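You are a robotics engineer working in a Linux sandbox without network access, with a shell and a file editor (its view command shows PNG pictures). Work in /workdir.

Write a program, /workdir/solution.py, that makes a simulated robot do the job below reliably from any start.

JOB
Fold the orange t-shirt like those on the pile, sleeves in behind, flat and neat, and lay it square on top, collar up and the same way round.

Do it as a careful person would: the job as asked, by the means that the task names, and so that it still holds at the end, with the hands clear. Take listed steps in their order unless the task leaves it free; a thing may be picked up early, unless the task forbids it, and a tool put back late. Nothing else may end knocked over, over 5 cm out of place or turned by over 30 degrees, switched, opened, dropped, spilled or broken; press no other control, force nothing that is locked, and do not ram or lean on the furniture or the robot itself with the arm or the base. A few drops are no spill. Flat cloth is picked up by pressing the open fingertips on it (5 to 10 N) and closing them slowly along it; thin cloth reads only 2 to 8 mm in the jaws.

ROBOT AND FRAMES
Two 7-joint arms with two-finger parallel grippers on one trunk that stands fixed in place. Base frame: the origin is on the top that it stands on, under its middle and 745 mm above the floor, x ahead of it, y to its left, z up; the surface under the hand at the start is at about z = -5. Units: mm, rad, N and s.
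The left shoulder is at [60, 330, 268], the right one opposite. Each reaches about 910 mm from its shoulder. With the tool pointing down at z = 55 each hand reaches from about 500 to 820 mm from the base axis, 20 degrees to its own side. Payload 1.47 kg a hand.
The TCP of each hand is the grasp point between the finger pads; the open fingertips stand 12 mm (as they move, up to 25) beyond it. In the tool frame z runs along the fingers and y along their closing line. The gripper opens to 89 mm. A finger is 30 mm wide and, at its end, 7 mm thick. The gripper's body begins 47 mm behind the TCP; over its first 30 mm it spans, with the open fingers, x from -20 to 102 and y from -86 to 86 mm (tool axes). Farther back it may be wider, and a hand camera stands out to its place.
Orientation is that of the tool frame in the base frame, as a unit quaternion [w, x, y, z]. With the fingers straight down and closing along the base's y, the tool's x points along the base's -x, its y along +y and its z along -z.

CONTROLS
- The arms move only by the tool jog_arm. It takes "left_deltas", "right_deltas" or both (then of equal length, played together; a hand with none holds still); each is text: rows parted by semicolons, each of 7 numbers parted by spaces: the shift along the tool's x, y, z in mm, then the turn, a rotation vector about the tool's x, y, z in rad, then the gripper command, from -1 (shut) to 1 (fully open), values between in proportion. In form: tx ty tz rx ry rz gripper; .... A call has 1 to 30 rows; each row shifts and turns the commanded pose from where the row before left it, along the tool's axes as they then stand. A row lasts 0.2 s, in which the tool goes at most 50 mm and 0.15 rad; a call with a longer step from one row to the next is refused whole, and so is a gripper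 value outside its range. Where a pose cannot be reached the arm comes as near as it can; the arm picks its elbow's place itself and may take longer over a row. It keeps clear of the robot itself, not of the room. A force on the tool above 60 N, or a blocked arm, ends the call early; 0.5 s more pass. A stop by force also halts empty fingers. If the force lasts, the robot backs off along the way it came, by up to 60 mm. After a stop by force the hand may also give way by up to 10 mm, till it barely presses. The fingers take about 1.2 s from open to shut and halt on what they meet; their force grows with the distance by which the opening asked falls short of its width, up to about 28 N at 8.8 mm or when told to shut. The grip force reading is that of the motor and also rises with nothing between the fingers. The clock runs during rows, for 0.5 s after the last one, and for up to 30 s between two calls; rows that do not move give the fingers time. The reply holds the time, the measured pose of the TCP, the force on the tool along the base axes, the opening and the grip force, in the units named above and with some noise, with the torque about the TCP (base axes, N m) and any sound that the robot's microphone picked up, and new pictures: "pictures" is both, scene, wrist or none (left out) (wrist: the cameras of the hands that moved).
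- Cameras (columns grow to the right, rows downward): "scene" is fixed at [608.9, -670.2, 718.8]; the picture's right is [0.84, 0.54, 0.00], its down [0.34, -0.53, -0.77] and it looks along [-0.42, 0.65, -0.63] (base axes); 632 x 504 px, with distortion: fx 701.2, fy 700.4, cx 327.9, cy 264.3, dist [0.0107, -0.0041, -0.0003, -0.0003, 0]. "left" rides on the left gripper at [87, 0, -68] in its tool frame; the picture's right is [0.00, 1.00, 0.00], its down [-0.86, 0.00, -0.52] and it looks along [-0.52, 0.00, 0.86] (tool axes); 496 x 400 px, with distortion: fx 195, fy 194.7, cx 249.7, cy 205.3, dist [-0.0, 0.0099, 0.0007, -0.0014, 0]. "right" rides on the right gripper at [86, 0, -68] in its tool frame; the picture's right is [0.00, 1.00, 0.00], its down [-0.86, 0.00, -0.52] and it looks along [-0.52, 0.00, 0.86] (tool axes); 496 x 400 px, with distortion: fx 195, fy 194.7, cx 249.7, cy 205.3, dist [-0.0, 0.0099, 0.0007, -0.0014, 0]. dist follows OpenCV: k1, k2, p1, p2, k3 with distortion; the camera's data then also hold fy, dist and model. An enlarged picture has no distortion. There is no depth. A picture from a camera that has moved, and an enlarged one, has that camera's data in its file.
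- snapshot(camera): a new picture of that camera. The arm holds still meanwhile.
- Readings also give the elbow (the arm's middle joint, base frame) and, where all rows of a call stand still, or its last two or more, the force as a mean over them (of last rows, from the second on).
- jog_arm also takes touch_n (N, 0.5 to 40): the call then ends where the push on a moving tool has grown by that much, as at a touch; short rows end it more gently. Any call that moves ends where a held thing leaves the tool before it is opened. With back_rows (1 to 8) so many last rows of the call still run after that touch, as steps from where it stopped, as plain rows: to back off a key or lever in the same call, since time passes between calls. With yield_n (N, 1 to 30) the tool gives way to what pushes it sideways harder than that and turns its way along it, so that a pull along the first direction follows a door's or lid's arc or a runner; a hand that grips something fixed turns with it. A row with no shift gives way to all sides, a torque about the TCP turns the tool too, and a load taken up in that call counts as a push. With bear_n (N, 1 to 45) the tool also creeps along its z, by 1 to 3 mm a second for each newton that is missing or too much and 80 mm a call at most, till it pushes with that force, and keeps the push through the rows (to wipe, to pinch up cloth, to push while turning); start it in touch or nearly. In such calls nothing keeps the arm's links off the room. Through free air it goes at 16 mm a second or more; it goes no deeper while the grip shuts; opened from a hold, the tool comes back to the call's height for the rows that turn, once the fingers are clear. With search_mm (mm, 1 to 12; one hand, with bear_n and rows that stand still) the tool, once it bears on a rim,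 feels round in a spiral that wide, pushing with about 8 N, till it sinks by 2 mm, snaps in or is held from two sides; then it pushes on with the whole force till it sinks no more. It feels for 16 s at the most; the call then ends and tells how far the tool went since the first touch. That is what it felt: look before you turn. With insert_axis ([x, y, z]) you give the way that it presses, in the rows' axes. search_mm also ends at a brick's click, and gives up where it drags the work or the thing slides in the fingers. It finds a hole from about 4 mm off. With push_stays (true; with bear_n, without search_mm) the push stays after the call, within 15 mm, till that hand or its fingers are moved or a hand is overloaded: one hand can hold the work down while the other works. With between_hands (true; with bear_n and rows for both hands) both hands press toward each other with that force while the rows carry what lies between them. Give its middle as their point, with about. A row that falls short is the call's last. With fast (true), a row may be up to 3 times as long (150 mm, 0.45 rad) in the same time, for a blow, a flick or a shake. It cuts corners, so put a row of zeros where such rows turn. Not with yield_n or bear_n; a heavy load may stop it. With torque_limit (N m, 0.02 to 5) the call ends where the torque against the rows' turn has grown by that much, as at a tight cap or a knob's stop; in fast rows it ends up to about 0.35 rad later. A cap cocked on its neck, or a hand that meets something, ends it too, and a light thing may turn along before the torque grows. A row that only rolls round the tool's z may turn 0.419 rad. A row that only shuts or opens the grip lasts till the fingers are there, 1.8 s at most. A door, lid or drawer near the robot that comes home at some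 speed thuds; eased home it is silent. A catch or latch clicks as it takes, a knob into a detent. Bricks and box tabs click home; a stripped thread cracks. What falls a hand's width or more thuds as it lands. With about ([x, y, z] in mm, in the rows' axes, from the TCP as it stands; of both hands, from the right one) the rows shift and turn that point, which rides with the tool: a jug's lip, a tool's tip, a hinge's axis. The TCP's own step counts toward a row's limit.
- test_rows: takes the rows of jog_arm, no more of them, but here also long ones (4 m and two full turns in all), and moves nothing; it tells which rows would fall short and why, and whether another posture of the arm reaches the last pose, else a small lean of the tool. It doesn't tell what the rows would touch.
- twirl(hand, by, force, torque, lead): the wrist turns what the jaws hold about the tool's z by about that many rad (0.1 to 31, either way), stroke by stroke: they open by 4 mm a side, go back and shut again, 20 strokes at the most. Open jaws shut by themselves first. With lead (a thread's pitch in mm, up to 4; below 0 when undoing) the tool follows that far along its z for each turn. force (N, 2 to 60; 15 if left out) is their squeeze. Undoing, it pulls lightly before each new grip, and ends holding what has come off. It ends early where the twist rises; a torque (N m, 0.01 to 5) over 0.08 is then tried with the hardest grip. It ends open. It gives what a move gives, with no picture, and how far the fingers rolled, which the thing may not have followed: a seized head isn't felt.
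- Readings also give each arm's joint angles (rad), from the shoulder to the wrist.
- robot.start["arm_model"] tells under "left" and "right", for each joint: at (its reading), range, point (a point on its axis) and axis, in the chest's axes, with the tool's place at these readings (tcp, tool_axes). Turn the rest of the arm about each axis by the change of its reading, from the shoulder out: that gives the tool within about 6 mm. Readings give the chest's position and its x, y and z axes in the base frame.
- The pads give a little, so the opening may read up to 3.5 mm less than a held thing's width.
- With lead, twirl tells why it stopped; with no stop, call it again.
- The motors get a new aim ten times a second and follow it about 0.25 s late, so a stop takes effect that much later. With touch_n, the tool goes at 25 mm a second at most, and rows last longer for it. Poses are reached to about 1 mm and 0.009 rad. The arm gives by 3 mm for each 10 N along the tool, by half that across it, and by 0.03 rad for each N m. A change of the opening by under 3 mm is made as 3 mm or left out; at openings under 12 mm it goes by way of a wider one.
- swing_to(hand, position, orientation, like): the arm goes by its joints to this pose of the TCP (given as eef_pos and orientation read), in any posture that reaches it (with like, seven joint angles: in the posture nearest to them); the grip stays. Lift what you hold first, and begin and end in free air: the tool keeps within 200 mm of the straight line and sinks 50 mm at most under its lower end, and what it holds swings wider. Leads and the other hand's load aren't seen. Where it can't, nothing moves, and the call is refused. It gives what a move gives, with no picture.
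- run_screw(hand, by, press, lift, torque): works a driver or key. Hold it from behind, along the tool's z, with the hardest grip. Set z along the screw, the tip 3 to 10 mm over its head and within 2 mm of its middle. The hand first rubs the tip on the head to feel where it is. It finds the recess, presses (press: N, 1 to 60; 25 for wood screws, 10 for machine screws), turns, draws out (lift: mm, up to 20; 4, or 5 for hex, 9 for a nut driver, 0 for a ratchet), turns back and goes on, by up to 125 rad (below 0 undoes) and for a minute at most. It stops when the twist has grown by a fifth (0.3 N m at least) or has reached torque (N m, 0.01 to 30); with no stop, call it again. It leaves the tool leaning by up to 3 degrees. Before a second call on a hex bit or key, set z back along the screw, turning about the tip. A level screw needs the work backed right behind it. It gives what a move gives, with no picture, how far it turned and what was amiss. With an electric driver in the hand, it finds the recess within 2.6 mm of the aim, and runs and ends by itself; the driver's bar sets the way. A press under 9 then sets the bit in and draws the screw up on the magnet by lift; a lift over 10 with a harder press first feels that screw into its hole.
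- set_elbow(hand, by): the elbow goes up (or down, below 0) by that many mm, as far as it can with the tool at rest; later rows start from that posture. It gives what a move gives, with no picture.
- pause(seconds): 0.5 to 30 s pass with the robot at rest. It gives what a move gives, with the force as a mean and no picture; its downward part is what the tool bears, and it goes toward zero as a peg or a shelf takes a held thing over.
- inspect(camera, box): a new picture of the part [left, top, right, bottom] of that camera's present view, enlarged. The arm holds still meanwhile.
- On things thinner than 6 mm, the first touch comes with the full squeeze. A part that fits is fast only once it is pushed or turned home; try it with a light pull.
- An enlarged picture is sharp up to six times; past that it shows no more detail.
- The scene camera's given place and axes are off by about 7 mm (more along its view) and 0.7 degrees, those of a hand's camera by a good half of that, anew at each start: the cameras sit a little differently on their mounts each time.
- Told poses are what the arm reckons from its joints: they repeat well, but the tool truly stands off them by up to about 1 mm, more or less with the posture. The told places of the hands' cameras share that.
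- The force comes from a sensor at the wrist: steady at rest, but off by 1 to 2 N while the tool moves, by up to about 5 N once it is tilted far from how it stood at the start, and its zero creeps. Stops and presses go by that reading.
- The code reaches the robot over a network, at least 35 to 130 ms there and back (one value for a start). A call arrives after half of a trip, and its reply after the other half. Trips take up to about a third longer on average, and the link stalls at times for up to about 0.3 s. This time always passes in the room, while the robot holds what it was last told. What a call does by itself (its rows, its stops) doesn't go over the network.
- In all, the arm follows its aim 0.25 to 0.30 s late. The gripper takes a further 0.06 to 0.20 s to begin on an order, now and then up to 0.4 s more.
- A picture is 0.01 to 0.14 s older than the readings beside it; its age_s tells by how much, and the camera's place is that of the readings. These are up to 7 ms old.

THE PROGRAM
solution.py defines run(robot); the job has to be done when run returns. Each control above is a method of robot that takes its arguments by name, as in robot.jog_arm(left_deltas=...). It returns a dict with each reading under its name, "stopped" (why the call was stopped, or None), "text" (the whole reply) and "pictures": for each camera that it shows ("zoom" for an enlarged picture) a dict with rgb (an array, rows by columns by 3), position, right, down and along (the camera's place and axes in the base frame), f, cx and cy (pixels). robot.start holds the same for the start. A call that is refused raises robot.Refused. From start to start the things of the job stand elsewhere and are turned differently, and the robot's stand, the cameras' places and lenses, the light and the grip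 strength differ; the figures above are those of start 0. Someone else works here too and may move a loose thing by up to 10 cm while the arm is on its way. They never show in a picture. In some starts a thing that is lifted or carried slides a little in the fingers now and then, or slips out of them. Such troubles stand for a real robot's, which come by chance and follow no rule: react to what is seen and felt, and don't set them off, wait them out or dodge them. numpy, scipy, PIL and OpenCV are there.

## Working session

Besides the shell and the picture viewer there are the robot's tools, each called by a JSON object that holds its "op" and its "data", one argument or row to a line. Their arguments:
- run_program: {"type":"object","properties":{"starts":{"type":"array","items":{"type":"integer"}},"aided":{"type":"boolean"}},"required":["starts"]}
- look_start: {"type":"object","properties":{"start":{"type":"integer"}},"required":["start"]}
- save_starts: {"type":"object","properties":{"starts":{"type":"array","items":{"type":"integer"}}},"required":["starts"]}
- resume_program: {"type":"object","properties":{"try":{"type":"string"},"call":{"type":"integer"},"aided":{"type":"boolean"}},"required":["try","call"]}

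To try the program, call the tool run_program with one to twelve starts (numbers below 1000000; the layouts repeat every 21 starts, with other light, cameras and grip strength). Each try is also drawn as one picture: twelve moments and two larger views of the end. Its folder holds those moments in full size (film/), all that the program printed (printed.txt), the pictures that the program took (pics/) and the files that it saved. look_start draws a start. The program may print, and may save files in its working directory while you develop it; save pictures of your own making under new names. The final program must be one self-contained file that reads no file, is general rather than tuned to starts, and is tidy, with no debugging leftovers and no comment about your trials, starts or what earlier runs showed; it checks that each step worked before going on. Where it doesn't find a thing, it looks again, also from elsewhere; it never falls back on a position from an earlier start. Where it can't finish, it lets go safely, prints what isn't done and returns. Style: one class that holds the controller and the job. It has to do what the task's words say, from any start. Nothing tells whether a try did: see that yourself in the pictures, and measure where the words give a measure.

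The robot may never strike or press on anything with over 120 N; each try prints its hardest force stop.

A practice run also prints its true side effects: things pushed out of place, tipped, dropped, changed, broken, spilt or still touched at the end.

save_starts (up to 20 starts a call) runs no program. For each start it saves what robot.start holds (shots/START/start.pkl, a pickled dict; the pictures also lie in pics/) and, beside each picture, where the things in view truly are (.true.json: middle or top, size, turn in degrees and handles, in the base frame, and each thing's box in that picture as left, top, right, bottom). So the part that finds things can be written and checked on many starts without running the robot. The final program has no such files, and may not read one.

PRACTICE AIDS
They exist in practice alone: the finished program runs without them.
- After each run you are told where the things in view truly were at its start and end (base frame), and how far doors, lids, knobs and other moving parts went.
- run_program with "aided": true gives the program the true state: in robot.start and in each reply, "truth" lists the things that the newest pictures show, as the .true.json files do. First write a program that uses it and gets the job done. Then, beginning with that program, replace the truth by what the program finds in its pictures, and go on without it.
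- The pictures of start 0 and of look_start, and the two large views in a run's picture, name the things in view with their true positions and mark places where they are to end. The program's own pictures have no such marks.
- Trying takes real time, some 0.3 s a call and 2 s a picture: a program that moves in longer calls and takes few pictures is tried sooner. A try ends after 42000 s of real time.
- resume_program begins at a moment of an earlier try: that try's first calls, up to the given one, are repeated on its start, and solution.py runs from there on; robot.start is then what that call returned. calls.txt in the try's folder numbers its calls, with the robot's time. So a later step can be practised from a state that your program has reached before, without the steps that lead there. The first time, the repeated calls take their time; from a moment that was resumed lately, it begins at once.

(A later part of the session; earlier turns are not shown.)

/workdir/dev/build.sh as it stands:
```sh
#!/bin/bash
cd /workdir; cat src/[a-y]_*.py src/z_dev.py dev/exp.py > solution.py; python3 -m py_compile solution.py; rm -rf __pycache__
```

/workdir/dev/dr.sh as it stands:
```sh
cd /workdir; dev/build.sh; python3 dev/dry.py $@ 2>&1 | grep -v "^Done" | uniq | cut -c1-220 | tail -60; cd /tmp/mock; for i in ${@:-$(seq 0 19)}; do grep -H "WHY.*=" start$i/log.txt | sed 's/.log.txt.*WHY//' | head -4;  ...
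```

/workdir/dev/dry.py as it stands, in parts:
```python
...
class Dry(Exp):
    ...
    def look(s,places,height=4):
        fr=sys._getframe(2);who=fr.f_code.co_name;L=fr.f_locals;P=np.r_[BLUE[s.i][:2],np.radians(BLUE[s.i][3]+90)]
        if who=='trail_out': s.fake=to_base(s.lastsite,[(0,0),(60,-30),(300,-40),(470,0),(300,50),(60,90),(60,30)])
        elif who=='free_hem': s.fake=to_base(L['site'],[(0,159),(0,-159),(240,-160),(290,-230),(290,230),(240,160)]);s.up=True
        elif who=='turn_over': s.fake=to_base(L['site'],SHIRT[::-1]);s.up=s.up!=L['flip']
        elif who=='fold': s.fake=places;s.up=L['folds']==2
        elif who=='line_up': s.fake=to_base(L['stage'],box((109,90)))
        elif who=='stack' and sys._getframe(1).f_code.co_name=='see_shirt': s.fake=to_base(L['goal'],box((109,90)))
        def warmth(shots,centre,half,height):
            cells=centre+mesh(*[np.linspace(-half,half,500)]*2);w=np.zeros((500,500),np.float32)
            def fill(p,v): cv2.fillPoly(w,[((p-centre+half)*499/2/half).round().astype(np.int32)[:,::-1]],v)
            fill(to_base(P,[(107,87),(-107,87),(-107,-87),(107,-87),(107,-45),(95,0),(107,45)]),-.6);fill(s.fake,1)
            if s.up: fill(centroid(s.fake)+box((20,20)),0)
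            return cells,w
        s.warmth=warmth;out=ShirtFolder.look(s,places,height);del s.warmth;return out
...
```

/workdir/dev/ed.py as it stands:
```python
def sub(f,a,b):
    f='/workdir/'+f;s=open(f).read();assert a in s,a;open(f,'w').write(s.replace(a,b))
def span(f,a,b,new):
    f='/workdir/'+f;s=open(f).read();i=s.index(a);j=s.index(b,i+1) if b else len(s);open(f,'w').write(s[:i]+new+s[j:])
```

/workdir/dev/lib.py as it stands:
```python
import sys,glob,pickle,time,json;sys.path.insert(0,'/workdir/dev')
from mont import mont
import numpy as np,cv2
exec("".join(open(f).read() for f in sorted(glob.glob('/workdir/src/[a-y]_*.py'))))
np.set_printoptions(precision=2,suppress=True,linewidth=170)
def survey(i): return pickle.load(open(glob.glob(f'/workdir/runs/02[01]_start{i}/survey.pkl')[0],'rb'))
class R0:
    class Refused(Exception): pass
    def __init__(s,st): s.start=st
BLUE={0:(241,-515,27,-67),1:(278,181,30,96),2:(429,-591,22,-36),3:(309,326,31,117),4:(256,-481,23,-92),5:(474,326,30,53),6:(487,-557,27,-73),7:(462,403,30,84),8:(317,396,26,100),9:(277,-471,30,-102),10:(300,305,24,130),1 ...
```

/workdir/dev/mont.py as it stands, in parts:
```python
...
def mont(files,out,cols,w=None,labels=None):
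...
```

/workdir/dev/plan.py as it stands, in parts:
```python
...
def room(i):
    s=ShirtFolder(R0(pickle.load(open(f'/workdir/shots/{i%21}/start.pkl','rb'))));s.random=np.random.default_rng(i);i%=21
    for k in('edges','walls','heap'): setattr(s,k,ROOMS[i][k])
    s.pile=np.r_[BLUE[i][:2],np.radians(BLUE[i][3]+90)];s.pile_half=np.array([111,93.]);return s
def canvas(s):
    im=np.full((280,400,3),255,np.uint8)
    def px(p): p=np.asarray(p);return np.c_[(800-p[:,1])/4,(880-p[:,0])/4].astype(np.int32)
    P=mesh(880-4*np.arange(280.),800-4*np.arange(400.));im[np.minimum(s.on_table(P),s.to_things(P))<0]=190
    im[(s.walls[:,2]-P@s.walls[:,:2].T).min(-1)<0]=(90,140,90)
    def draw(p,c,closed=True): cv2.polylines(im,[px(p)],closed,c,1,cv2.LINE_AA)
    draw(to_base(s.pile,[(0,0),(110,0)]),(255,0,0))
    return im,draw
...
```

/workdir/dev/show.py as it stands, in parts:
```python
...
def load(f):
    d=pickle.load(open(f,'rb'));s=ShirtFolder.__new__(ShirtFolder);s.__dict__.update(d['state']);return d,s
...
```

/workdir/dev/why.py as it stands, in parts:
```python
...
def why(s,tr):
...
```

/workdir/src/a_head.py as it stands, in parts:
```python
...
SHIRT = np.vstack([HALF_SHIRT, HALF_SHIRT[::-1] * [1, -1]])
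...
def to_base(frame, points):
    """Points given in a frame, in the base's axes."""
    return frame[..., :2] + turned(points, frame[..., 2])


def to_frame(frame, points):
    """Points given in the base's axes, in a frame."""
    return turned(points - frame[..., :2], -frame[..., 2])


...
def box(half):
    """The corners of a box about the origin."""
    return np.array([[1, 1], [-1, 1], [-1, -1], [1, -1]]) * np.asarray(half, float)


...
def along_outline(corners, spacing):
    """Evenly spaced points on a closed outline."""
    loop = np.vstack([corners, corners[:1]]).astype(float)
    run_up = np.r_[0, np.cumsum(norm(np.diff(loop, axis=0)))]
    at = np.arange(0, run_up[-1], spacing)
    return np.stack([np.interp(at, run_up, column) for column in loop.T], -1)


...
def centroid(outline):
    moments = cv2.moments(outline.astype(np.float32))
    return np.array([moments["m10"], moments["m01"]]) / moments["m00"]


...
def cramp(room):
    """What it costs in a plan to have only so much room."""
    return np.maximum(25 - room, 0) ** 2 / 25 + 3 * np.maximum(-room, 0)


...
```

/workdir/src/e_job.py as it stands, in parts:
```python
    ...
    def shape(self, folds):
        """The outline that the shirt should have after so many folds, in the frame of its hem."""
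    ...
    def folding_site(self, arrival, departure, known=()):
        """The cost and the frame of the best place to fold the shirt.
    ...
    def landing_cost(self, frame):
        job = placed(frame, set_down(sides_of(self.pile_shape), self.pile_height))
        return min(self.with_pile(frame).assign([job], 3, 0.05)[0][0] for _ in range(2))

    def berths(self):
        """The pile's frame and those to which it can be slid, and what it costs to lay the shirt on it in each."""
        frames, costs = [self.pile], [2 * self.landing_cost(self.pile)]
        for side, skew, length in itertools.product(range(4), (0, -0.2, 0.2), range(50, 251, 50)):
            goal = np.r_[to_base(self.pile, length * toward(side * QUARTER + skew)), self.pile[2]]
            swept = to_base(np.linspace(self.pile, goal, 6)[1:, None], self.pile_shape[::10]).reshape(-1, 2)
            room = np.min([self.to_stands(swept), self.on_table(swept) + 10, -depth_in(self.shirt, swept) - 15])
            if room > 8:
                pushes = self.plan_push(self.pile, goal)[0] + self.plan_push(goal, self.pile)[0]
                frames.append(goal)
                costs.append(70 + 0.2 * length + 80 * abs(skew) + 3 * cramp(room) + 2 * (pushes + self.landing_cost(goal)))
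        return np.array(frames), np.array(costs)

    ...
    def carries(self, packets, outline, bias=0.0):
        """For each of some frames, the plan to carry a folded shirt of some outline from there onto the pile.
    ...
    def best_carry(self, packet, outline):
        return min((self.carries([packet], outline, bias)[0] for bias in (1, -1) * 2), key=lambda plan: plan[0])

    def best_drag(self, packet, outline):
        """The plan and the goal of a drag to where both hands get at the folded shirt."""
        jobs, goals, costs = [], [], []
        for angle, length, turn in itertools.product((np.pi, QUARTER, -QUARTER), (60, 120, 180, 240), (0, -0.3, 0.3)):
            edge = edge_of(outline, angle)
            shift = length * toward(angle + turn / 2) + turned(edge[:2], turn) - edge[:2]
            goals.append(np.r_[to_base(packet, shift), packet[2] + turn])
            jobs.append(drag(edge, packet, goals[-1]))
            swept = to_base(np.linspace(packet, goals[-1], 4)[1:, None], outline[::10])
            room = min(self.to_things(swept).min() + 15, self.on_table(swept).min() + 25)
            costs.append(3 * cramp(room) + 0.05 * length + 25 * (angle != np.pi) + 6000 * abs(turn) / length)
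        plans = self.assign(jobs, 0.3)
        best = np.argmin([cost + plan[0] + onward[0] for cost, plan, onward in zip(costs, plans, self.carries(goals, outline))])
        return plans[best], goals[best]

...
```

View /workdir/dev/m.png

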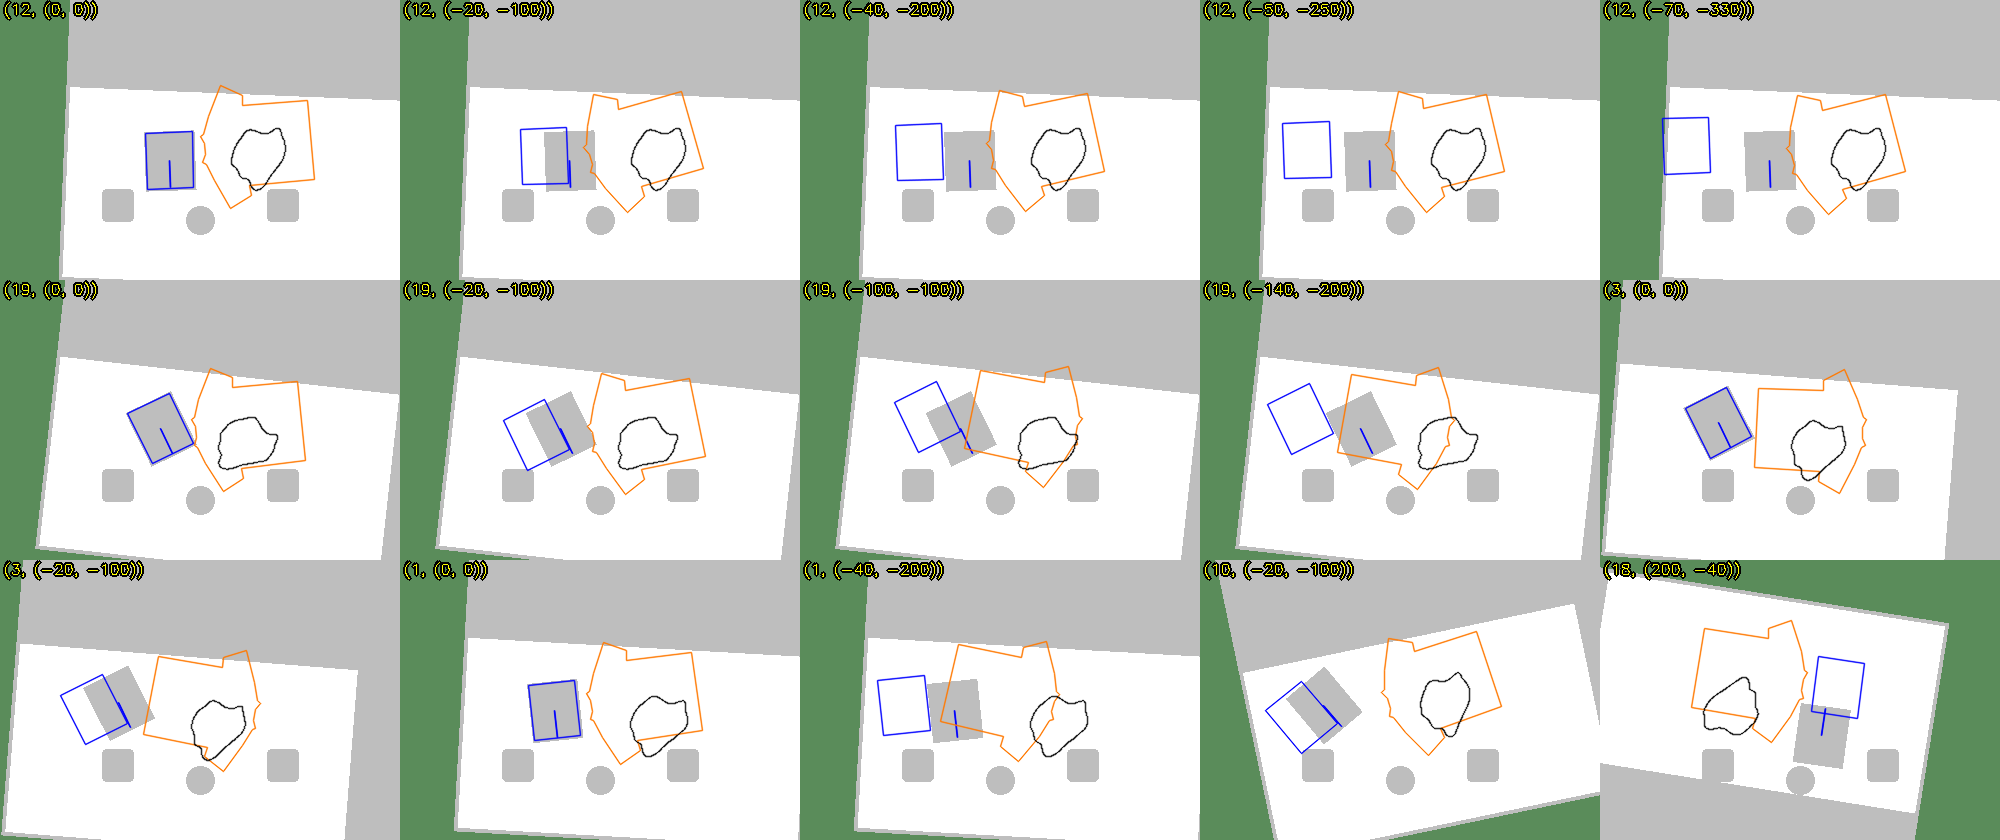

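```bash
cd /workdir && python3 - <<'E'
import sys;sys.path.insert(0,'/workdir/dev')
from ed import *
sub('src/e_job.py','70 + 0.2 * length + 80 * abs(skew) + 3 * cramp(room) + 2 * (pushes + self.landing_cost(goal))','50 + 0.2 * length + 50 * abs(skew) + 1.5 * pushes + 2 * (cramp(room) + self.landing_cost(goal))')
sub('dev/dry.py',"np.radians(BLUE[s.i][3]+90)]\n","np.radians(BLUE[s.i][3]+90)] if s.pile_shape is None else s.pile\n")
sub('dev/dry.py',"s.up=L['folds']==2","s.up=L['goal']==3")
sub('dev/dry.py',"elif who=='line_up': s.fake=to_base(L['stage'],box((109,90)))","elif who=='slide_pile' and L['stacked']: s.fake=places")
sub('dev/dry.py',"elif who=='stack' and sys._getframe(1).f_code.co_name=='see_shirt': s.fake=to_base(L['goal'],box((109,90)))","elif who=='see_packet': s.fake=to_base(L['frame'],box((109,90)))")
E
timeout 575 bash dev/dr.sh 12 2; grep -hE "SLID|PACKET|TROUBLE" /tmp/mock/start{12,2}/log.txt
```

```text
2 t 200.6 calls 100 cpu 137 rooms 26/0 31/0 32/0 16/6 1/25 11/11 13/17 14/7 25/0 sites 213 157 23 3 154 least [ 15. -14.  19.] [80. 19. 90.]
12 t 249.6 calls 128 cpu 142 rooms 25/0 29/0 8/17 11/22 14/12 21/24 9/34 24/0 35/0 32/0 14/24 10/14 sites 298 327 130 27 333 least [-16. -15.  12.] [ 80.  81. 117.]
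start12 fold_once R:pile1@2/21=9 L:lean0@11/21=10 L:other12@16/21=14 arms6-8@0/21=16
#19 [29s t=28.5] SLIDE [238.11 121.11   3.18] to [236.29 171.08   3.18]
#26 [30s t=39.8] SLID [-1.85 49.96 -0.  ] []
#95 [110s t=168.9] PACKET [-77. 466.] 1.77 size [219. 181.] of [220. 180.]
#106 [119s t=184.2] PACKET [-136.  454.] 1.77 size [219. 180.] of [220. 180.]
#115 [127s t=197.7] PACKET [-165.  392.] 1.47 size [219. 180.] of [220. 180.]
#124 [135s t=212.2] PACKET [-189.  153.] 1.47 size [219. 180.] of [220. 180.]
#136 [141s t=237.0] PACKET [-0. -0.] -0.00 size [218. 181.] of [220. 180.]
#136 [141s t=237.0] SLIDE [236.32 171.06   3.18] to [238.17 121.1    3.18]
#143 [142s t=249.6] SLID [ 0.27 -0.21  0.  ] []
#17 [60s t=25.8] SLIDE [ 429.02 -591.18    0.95] to [ 470.19 -500.05    0.95]
#23 [61s t=35.5] SLID [41.14 91.1  -0.  ] []
#92 [132s t=166.7] PACKET [291. 148.] -1.40 size [219. 181.] of [220. 180.]
#105 [136s t=188.9] PACKET [-0.  0.] 0.00 size [218. 180.] of [220. 180.]
#105 [136s t=188.9] SLIDE [ 470.12 -500.13    0.94] to [ 428.98 -591.23    0.94]
#112 [137s t=200.6] SLID [-0.07  0.26  0.  ] []
```

```bash
cd /workdir && cat > /tmp/b3.py <<'E'
import sys;sys.path.insert(0,'/workdir/dev')
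from plan import *
def one(a):
    i,off=a;s=room(i);im,draw=canvas(s);s.shirt=s.heap;s.pile_shape=along_outline(box(s.pile_half-3),2);home=s.pile
    s.pile=np.r_[to_base(home,off),home[2]];f=f'/tmp/site_{i}_{off[1]}.pkl'
    if not os.path.exists(f): pickle.dump(s.folding_site(lay_by_hem,s.departure),open(f,'wb'))
    c,F=pickle.load(open(f,'rb'));draw(to_base(F,SHIRT),(0,120,255));draw(to_base(s.pile,box(s.pile_half)),(255,0,0))
    pk=np.r_[to_base(F,centroid(s.shape(3))),F[2]+np.pi];o=along_outline(box((110,94)),2);out=[];t0=time.time()
    for k in range(4):
        draw(to_base(pk,o),(200,0,200));p=s.best_carry(pk,o);out.append(f'carry {p[1]:.0f}/{p[0]:.0f}')
        if p[1]>=0: break
        p,g=s.best_drag(pk,o);out.append(f'drag {to_frame(pk,g[:2]).round()} {g[2]-pk[2]:.1f} {p[1]:.0f}/{p[0]:.0f}');pk=g
    print(a,f'site {c:.0f} cpu {time.time()-t0:.0f}',*out,why(s,p[2]),flush=True);return im
import multiprocessing as mp
L=[(12,(0,-50)),(12,(-20,-100)),(33,(-20,-100)),(19,(0,0)),(19,(-100,-20)),(19,(-10,-50)),(1,(0,0)),(22,(0,0)),(10,(0,0)),(31,(0,0))]
mont(mp.Pool(2).map(one,L,1),'/workdir/dev/m.png',5,labels=list(map(str,L)))
E
python3 /tmp/b3.py
```

```text
(12, (0, -50)) site 322 cpu 9 carry -43/405 drag [37. 55.] -0.3 22/1 carry 15/17 L:wall18@31/32=15 L:lim3@29/32=16 L:own6@30/32=20
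(12, (-20, -100)) site 317 cpu 12 carry -36/325 drag [37. 55.] -0.3 21/1 carry 13/19 arms15-11@10/32=13 L:own6@29/32=18 L:lim3@29/32=18
(19, (0, 0)) site 420 cpu 9 carry -3/115 drag [-114.   50.] -0.3 35/0 carry 25/11 
(33, (-20, -100)) site 309 cpu 12 carry -38/353 drag [37. 55.] -0.3 22/1 carry 15/23 L:lim6@2/32=15 L:wall18@24/32=16 R:lim7@29/32=19
(19, (-100, -20)) site 385 cpu 9 carry -4/122 drag [-173.   59.] -0.3 32/0 carry 26/2 
(19, (-10, -50)) site 367 cpu 9 carry -5/117 drag [-232.   68.] -0.3 28/0 carry 21/12 
(1, (0, 0)) site 241 cpu 9 carry -27/243 drag [37. 55.] -0.3 28/0 carry 14/14 arms15-11@10/32=14
(22, (0, 0)) site 262 cpu 9 carry -16/200 drag [37. 55.] -0.3 22/1 carry 17/11 arms5-5@18/32=17 L:lim3@29/32=18
(10, (0, 0)) site 210 cpu 10 carry -8/163 drag [-240.    0.] 0.0 24/0 carry 13/18 R:lim7@7/27=12 R:other10@24/27=13
(31, (0, 0)) site 202 cpu 14 carry -22/204 drag [-180.    0.] 0.0 35/0 carry 6/26 R:lim3@8/29=6 R:other12@26/29=9 R:wall20@0/29=10 arms15-11@21/29=20
```

View /workdir/dev/m.png

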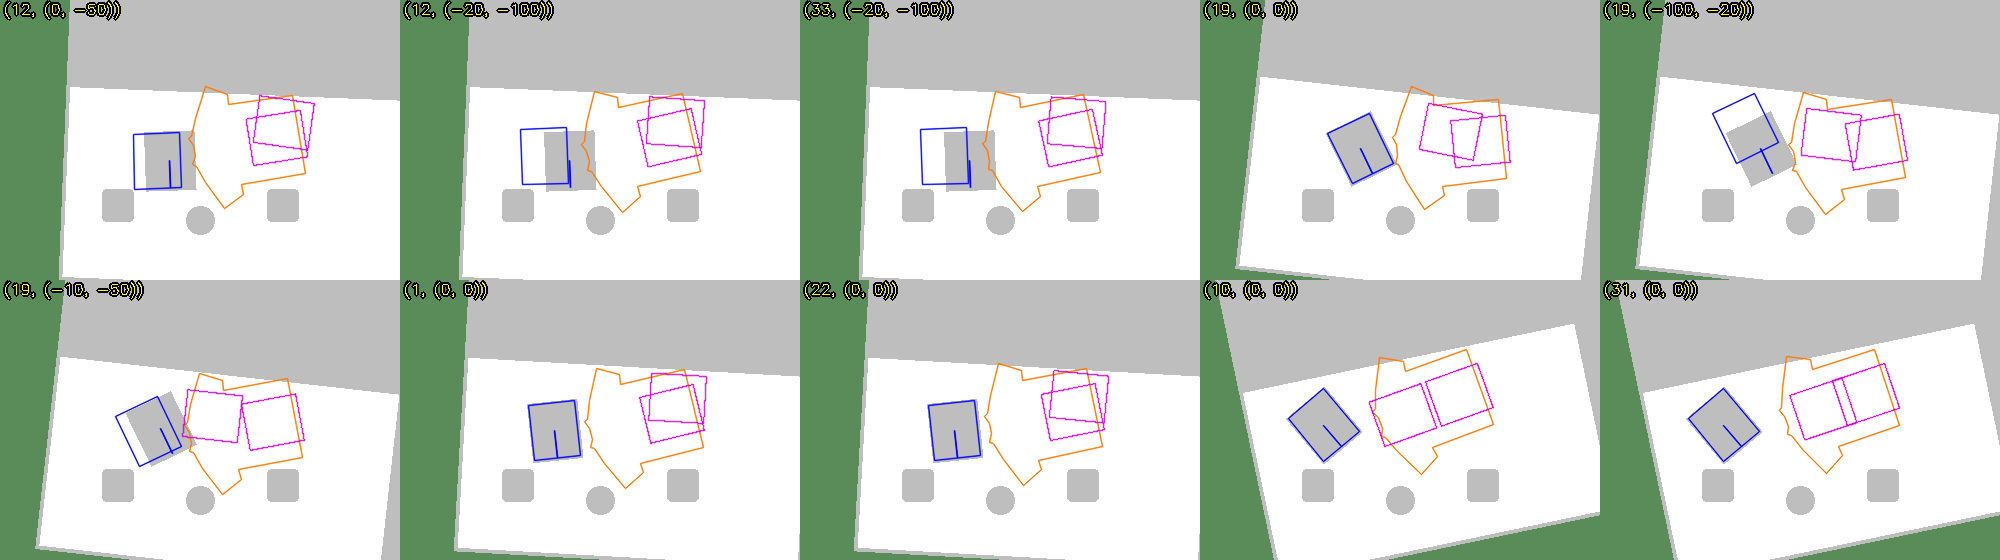

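```bash
cd /workdir && python3 - <<'E'
import sys;sys.path.insert(0,'/workdir/dev')
from ed import *
span('src/e_job.py','        best = np.argmin([cost + plan[0]','        return plans[best]','''        costs = np.add(costs, [plan[0] for plan in plans])
        likely = np.argsort(costs + [plan[0] / 2 for plan in self.carries(goals, outline)])[:6]
        best = min(likely, key=lambda option: costs[option] + self.best_carry(goals[option], outline)[0])
''')
E
dev/build.sh; timeout 575 bash dev/dr.sh 12 15; grep -hE "SLID|PACKET|TROUBLE" /tmp/mock/start{12,15}/log.txt
```

```text
15 t 203.2 calls 100 cpu 120 rooms 26/0 25/1 32/0 19/3 16/6 24/5 17/9 23/4 27/0 sites 174 106 14 4 87 least [ 17. -14.   4.] [55. 19. 91.]
12 t 225.1 calls 114 cpu 181 rooms 25/0 29/0 8/17 11/22 14/12 21/24 9/34 32/0 18/24 10/13 sites 298 327 130 27 333 least [-16. -15.  16.] [80. 81. 80.]
start12 fold_once R:pile1@2/21=9 L:lean0@11/21=10 L:other12@16/21=14 arms6-8@0/21=16
#19 [31s t=28.5] SLIDE [238.11 121.11   3.18] to [236.29 171.08   3.18]
#26 [33s t=39.8] SLID [-1.85 49.96 -0.  ] []
#95 [123s t=168.9] PACKET [-77. 466.] 1.77 size [219. 181.] of [220. 180.]
#107 [173s t=185.7] PACKET [-100.  284.] 1.47 size [219. 180.] of [220. 180.]
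#118 [179s t=208.5] PACKET [-0. -0.] -0.00 size [218. 181.] of [220. 180.]
#118 [179s t=208.5] SLIDE [236.32 171.06   3.18] to [238.17 121.1    3.18]
#127 [181s t=225.1] SLID [ 0.27 -0.21  0.  ] []
#17 [36s t=25.8] SLIDE [ 442.87 -270.16    1.15] to [ 399.89 -465.48    1.15]
#23 [37s t=36.5] SLID [ -43.02 -195.4     0.  ] []
#93 [114s t=170.3] PACKET [329.  27.] -1.60 size [219. 180.] of [220. 180.]
#106 [119s t=192.5] PACKET [-0. -0.] -0.00 size [219. 180.] of [220. 180.]
#106 [119s t=192.5] SLIDE [ 399.81 -465.66    1.16] to [ 442.83 -270.27    1.15]
#112 [120s t=203.2] SLID [-0.18 -0.11  0.  ] []
```

```bash
cd /workdir && awk '/^#74 /,/^#86 /' /tmp/mock/start12/log.txt | cut -c1-230
```

```text
#74 [120s t=132.6]   swing<swing<approach<approach<reach_for  495 10 120 o=23.99885 F=0 0 0 q=0.5 0.3 0.2 1.9 -0.0 0.9 -0.7 | 479 -333 120 o=30.001900000000003 F=0 0 0 q=-0.1 0.0 0.1 2.4 -0.0 0.8 1.3
#75 [120s t=133.3]   move<move<settle<approach<approach  495 10 120 o=30.001900000000003 F=0 0 0 q=0.5 0.3 0.2 1.9 -0.0 0.9 -0.7 | 479 -333 120 o=30.001900000000003 F=0 0 0 q=-0.1 0.0 0.1 2.4 -0.0 0.8 1.3
#76 [120s t=134.6]   move<move<take_hold<fold_once  495 10 23 o=30.001900000000003 F=0 0 0 q=0.5 0.5 0.1 2.0 -0.1 0.6 -0.7 | 479 -333 23 o=30.001900000000003 F=0 0 0 q=-0.1 0.2 0.1 2.4 -0.0 0.5 1.4
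#77 [120s t=137.1]   move<move<take_hold<fold_once  480 6 23 o=4.5 F=0 0 0 q=0.5 0.5 0.2 2.0 -0.1 0.6 -0.6 | 465 -336 23 o=4.5 F=0 0 0 q=-0.1 0.2 0.1 2.5 -0.0 0.5 1.3
#78 [120s t=141.2]   move<move<fold_once  211 -59 131 o=23.99885 F=0 0 0 q=1.0 0.0 0.4 2.4 -0.7 0.9 0.6 | 387 -355 134 o=23.99885 F=0 0 0 q=-0.2 -0.5 0.1 2.8 0.2 0.6 1.1
#79 [121s t=143.2]   swing<swing<approach<approach<look  428 174 525 o=23.99885 F=0 0 0 q=0.4 -0.0 0.0 1.2 -0.0 2.0 -0.2 | 387 -355 134 o=23.99885 F=0 0 0 q=-0.2 -0.5 0.1 2.8 0.2 0.6 1.1
#80 [121s t=145.2]   swing<swing<approach<approach<look  428 174 525 o=23.99885 F=0 0 0 q=0.4 -0.0 0.0 1.2 -0.0 2.0 -0.2 | 270 -115 489 o=23.99885 F=0 0 0 q=1.0 -0.4 0.0 1.6 -0.3 2.0 2.0
#81 [121s t=145.9]   move<move<settle<approach<approach  428 174 525 o=23.99885 F=0 0 0 q=0.4 -0.0 0.0 1.2 -0.0 2.0 -0.2 | 270 -115 489 o=89.0 F=0 0 0 q=1.0 -0.4 0.0 1.6 -0.3 2.0 2.0
#82 [121s t=145.9]   look<look<see_shirt<fold<fold_and_stack  428 174 525 o=23.99885 F=0 0 0 q=0.4 -0.0 0.0 1.2 -0.0 2.0 -0.2 | 270 -115 489 o=89.0 F=0 0 0 q=1.0 -0.4 0.0 1.6 -0.3 2.0 2.0
#82 [121s t=145.9] LIES 2 True miss=2 sur=1 up=False [ 351.08 -378.51    1.81]
#82 [122s t=145.9] WHY fold_once R:pile1@2/21=9 L:lean0@11/21=10 L:other12@16/21=14 arms6-8@0/21=16
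#82 [122s t=145.9] HOLD room=9 cost=34 0:[189.0, 7.0] yaw=0.3 tilt=0.23,0.37 j3=-0.1 1:[320.0, 38.0] yaw=0.3 tilt=0.24,0.50 j3=-0.4
#83 [122s t=146.6]   move<move<settle<approach<approach  428 174 525 o=23.99885 F=0 0 0 q=0.4 -0.0 0.0 1.2 -0.0 2.0 -0.2 | 270 -115 489 o=44.998400000000004 F=0 0 0 q=1.0 -0.4 0.0 1.6 -0.3 2.0 2.0
#84 [123s t=148.6]   swing<swing<approach<approach<reach_for  428 174 525 o=23.99885 F=0 0 0 q=0.4 -0.0 0.0 1.2 -0.0 2.0 -0.2 | 274 -313 580 o=44.998400000000004 F=0 0 0 q=0.1 -0.5 0.0 1.4 -0.0 2.2 0.6
#85 [123s t=150.6]   swing<swing<approach<approach<reach_for  183 7 119 o=23.99885 F=0 0 0 q=1.4 -0.3 -0.1 2.7 -0.4 0.7 1.9 | 274 -313 580 o=44.998400000000004 F=0 0 0 q=0.1 -0.5 0.0 1.4 -0.0 2.2 0.6
#86 [123s t=152.6]   swing<swing<approach<approach<reach_for  183 7 119 o=23.99885 F=0 0 0 q=1.4 -0.3 -0.1 2.7 -0.4 0.7 1.9 | 326 39 119 o=44.998400000000004 F=0 0 0 q=1.3 0.2 -0.4 2.1 0.3 1.0 0.4
```

{"op": "run_program", "data": {
  "starts": [211,212,213,215,216,217,222,224,225,226,228,229],
  "aided": true
}}

```text
start 211: the program ran to its end; ended at 418 s after 125 calls; force stops 0; side effects: none; picture: runs/069_start211/film.png
truly, at the start (base frame, mm): orange t-shirt middle [223.0, -232.0, 25.0], its own corners (two of the hem, then the upper outer ends) [[204.0, -233.0, 0.0], [259.0, -271.0, 0.0], [294.0, -295.0, 4.0], [132.0, -192.0, 0.0]], the middle of its top edge [272.0, -336.0, 1.0], 24% lying open; folded blue t-shirt middle [278.0, 181.0, 30.0], turned 96.0 degrees; folded green t-shirt middle [266.0, 170.0, 9.0], turned 93.0 degrees
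truly, at the end (base frame, mm): orange t-shirt middle [287.0, 190.0, 56.0], its own corners (two of the hem, then the upper outer ends) [[235.0, 147.0, 46.0], [233.0, 219.0, 47.0], [228.0, 169.0, 60.0], [228.0, 157.0, 69.0]], the middle of its top edge [177.0, 163.0, 42.0], 27% lying open
Done: the orange shirt lies folded on the pile.

start 212: the program ran to its end; ended at 411 s after 116 calls; force stops 0; side effects: none; picture: runs/069_start212/film.png
truly, at the start (base frame, mm): orange t-shirt middle [212.0, -137.0, 17.0], its own corners (two of the hem, then the upper outer ends) [[229.0, -130.0, -7.0], [166.0, -110.0, -7.0], [125.0, -97.0, -3.0], [310.0, -148.0, -8.0]], the middle of its top edge [135.0, -51.0, -7.0], 24% lying open; folded blue t-shirt middle [429.0, -592.0, 22.0], turned -36.0 degrees; folded green t-shirt middle [428.0, -575.0, 1.0], turned -38.0 degrees
truly, at the end (base frame, mm): orange t-shirt middle [418.0, -605.0, 51.0], its own corners (two of the hem, then the upper outer ends) [[439.0, -542.0, 36.0], [489.0, -567.0, 35.0], [391.0, -560.0, 56.0], [438.0, -577.0, 59.0]], the middle of its top edge [483.0, -542.0, 34.0], 23% lying open
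Trouble in fold_and_stack: the folded shirt is out of shape.
Not done: the orange shirt does not lie neatly folded on the pile.

start 213: the program ran to its end; ended at 427 s after 124 calls; force stops 0; side effects: none; picture: runs/069_start213/film.png
truly, at the start (base frame, mm): orange t-shirt middle [205.0, -68.0, 26.0], its own corners (two of the hem, then the upper outer ends) [[186.0, -69.0, 1.0], [241.0, -107.0, 1.0], [276.0, -131.0, 5.0], [114.0, -29.0, 1.0]], the middle of its top edge [253.0, -172.0, 1.0], 24% lying open; folded blue t-shirt middle [309.0, 326.0, 31.0], turned 117.0 degrees; folded green t-shirt middle [303.0, 321.0, 10.0], turned 114.0 degrees
truly, at the end (base frame, mm): orange t-shirt middle [315.0, 346.0, 56.0], its own corners (two of the hem, then the upper outer ends) [[274.0, 269.0, 43.0], [230.0, 356.0, 48.0], [312.0, 377.0, 47.0], [302.0, 352.0, 47.0]], the middle of its top edge [227.0, 298.0, 43.0], 26% lying open
Done: the orange shirt lies folded on the pile.

start 215: the program ran to its end; ended at 405 s after 115 calls; force stops 0; side effects: none; picture: runs/069_start215/film.png
truly, at the start (base frame, mm): orange t-shirt middle [176.0, 55.0, 25.0], its own corners (two of the hem, then the upper outer ends) [[163.0, 69.0, 0.0], [165.0, 3.0, 0.0], [167.0, -39.0, 4.0], [153.0, 151.0, 0.0]], the middle of its top edge [121.0, -46.0, 0.0], 24% lying open; folded blue t-shirt middle [474.0, 326.0, 30.0], turned 53.0 degrees; folded green t-shirt middle [458.0, 326.0, 9.0], turned 50.0 degrees
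truly, at the end (base frame, mm): orange t-shirt middle [502.0, 352.0, 54.0], its own corners (two of the hem, then the upper outer ends) [[419.0, 375.0, 45.0], [468.0, 447.0, 47.0], [530.0, 370.0, 45.0], [517.0, 360.0, 45.0]], the middle of its top edge [387.0, 400.0, 42.0], 30% lying open
Done: the orange shirt lies folded on the pile.

start 216: the program ran to its end; ended at 414 s after 114 calls; force stops 0; side effects: none; picture: runs/069_start216/film.png
truly, at the start (base frame, mm): orange t-shirt middle [204.0, -148.0, 21.0], its own corners (two of the hem, then the upper outer ends) [[217.0, -134.0, -3.0], [151.0, -144.0, -3.0], [109.0, -151.0, 1.0], [297.0, -114.0, -3.0]], the middle of its top edge [97.0, -106.0, -3.0], 24% lying open; folded blue t-shirt middle [487.0, -557.0, 27.0], turned -73.0 degrees; folded green t-shirt middle [491.0, -547.0, 6.0], turned -76.0 degrees
truly, at the end (base frame, mm): orange t-shirt middle [470.0, -559.0, 53.0], its own corners (two of the hem, then the upper outer ends) [[520.0, -524.0, 48.0], [540.0, -577.0, 45.0], [499.0, -510.0, 65.0], [491.0, -536.0, 41.0]], the middle of its top edge [571.0, -530.0, 39.0], 26% lying open
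Done: the orange shirt lies folded on the pile.

start 217: the program ran to its end; ended at 346 s after 102 calls; force stops 0; side effects: none; picture: runs/069_start217/film.png
truly, at the start (base frame, mm): orange t-shirt middle [314.0, -16.0, 25.0], its own corners (two of the hem, then the upper outer ends) [[296.0, -12.0, 0.0], [338.0, -64.0, 0.0], [365.0, -96.0, 4.0], [238.0, 47.0, 0.0]], the middle of its top edge [331.0, -129.0, 0.0], 24% lying open; folded blue t-shirt middle [462.0, 403.0, 30.0], turned 84.0 degrees; folded green t-shirt middle [449.0, 399.0, 9.0], turned 81.0 degrees
truly, at the end (base frame, mm): orange t-shirt middle [472.0, 385.0, 54.0], its own corners (two of the hem, then the upper outer ends) [[399.0, 385.0, 47.0], [407.0, 454.0, 50.0], [466.0, 399.0, 45.0], [444.0, 387.0, 46.0]], the middle of its top edge [355.0, 390.0, 42.0], 28% lying open
Done: the orange shirt lies folded on the pile.

start 222: the program ran to its end; ended at 576 s after 149 calls; force stops 0; side effects: none; picture: runs/069_start222/film.png
truly, at the start (base frame, mm): orange t-shirt middle [254.0, -238.0, 23.0], its own corners (two of the hem, then the upper outer ends) [[236.0, -244.0, -2.0], [299.0, -267.0, -2.0], [339.0, -281.0, 2.0], [156.0, -223.0, -2.0]], the middle of its top edge [327.0, -327.0, -1.0], 24% lying open; folded blue t-shirt middle [238.0, 121.0, 28.0], turned 92.0 degrees; folded green t-shirt middle [226.0, 115.0, 7.0], turned 89.0 degrees
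truly, at the end (base frame, mm): orange t-shirt middle [259.0, 127.0, 52.0], its own corners (two of the hem, then the upper outer ends) [[178.0, 93.0, 43.0], [187.0, 169.0, 43.0], [246.0, 127.0, 48.0], [213.0, 90.0, 48.0]], the middle of its top edge [144.0, 109.0, 40.0], 29% lying open
Done: the orange shirt lies folded on the pile.

start 224: the program ran to its end; ended at 491 s after 131 calls; force stops 0; side effects: none; picture: runs/069_start224/film.png
truly, at the start (base frame, mm): orange t-shirt middle [163.0, 78.0, 18.0], its own corners (two of the hem, then the upper outer ends) [[145.0, 81.0, -6.0], [190.0, 32.0, -6.0], [219.0, 1.0, -2.0], [83.0, 135.0, -7.0]], the middle of its top edge [189.0, -34.0, -6.0], 24% lying open; folded blue t-shirt middle [394.0, 403.0, 24.0], turned 75.0 degrees; folded green t-shirt middle [380.0, 398.0, 3.0], turned 72.0 degrees
truly, at the end (base frame, mm): orange t-shirt middle [412.0, 392.0, 50.0], its own corners (two of the hem, then the upper outer ends) [[345.0, 399.0, 42.0], [350.0, 449.0, 46.0], [392.0, 431.0, 39.0], [375.0, 412.0, 48.0]], the middle of its top edge [307.0, 390.0, 36.0], 27% lying open
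Trouble in free_hem: there is no free way for the arms.
Done: the orange shirt lies folded on the pile.

start 225: the program ran to its end; ended at 489 s after 139 calls; force stops 0; side effects: none; picture: runs/069_start225/film.png
truly, at the start (base frame, mm): orange t-shirt middle [113.0, -155.0, 25.0], its own corners (two of the hem, then the upper outer ends) [[129.0, -144.0, 1.0], [62.0, -141.0, 1.0], [20.0, -140.0, 5.0], [211.0, -139.0, 1.0]], the middle of its top edge [16.0, -94.0, 1.0], 24% lying open; folded blue t-shirt middle [443.0, -270.0, 31.0], turned -24.0 degrees; folded green t-shirt middle [443.0, -259.0, 10.0], turned -26.0 degrees
truly, at the end (base frame, mm): orange t-shirt middle [438.0, -272.0, 54.0], its own corners (two of the hem, then the upper outer ends) [[422.0, -204.0, 52.0], [495.0, -222.0, 48.0], [398.0, -215.0, 55.0], [488.0, -235.0, 51.0]], the middle of its top edge [465.0, -176.0, 43.0], 27% lying open
Done: the orange shirt lies folded on the pile.

start 226: the program ran to its end; ended at 425 s after 114 calls; force stops 0; side effects: none; picture: runs/069_start226/film.png
truly, at the start (base frame, mm): orange t-shirt middle [177.0, -138.0, 20.0], its own corners (two of the hem, then the upper outer ends) [[194.0, -145.0, -5.0], [162.0, -87.0, -4.0], [141.0, -50.0, 0.0], [241.0, -213.0, -5.0]], the middle of its top edge [180.0, -23.0, -4.0], 24% lying open
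truly, at the end (base frame, mm): orange t-shirt middle [39.0, -574.0, 53.0], its own corners (two of the hem, then the upper outer ends) [[112.0, -581.0, 40.0], [93.0, -654.0, 47.0], [64.0, -569.0, 59.0], [61.0, -570.0, 44.0]], the middle of its top edge [154.0, -584.0, 37.0], 28% lying open
Done: the orange shirt lies folded on the pile.

start 228: the program ran to its end; ended at 408 s after 123 calls; force stops 0; side effects: none; picture: runs/069_start228/film.png
truly, at the start (base frame, mm): orange t-shirt middle [292.0, 271.0, 16.0], its own corners (two of the hem, then the upper outer ends) [[311.0, 272.0, -8.0], [258.0, 312.0, -8.0], [224.0, 337.0, -4.0], [381.0, 228.0, -9.0]], the middle of its top edge [248.0, 377.0, -8.0], 24% lying open; folded blue t-shirt middle [178.0, -85.0, 22.0], turned -98.0 degrees; folded green t-shirt middle [189.0, -83.0, 0.0], turned -101.0 degrees
truly, at the end (base frame, mm): orange t-shirt middle [155.0, -105.0, 46.0], its own corners (two of the hem, then the upper outer ends) [[233.0, -87.0, 38.0], [213.0, -150.0, 41.0], [117.0, -165.0, 44.0], [158.0, -123.0, 49.0]], the middle of its top edge [274.0, -109.0, 34.0], 28% lying open
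Trouble in shift: the arms have no room for the next step.
Trouble in shift: the arms have no room for the next step.
Trouble in shift: the arms have no room for the next step.
Trouble in shift: the arms have no room for the next step.
Trouble in shift: the arms have no room for the next step.
Trouble in fold_and_stack: the folded shirt does not come to lie square on the pile.
Not done: the orange shirt does not lie neatly folded on the pile.

start 229: the program ran to its end; ended at 472 s after 125 calls; force stops 0; side effects: none; picture: runs/069_start229/film.png
truly, at the start (base frame, mm): orange t-shirt middle [222.0, -180.0, 21.0], its own corners (two of the hem, then the upper outer ends) [[204.0, -173.0, -3.0], [236.0, -232.0, -3.0], [256.0, -269.0, 1.0], [159.0, -104.0, -3.0]], the middle of its top edge [217.0, -295.0, -3.0], 24% lying open; folded blue t-shirt middle [286.0, 157.0, 27.0], turned 116.0 degrees; folded green t-shirt middle [280.0, 152.0, 6.0], turned 114.0 degrees
truly, at the end (base frame, mm): orange t-shirt middle [303.0, 175.0, 50.0], its own corners (two of the hem, then the upper outer ends) [[266.0, 107.0, 47.0], [235.0, 166.0, 52.0], [281.0, 99.0, 53.0], [255.0, 183.0, 46.0]], the middle of its top edge [197.0, 128.0, 39.0], 29% lying open
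Done: the orange shirt lies folded on the pile.
```

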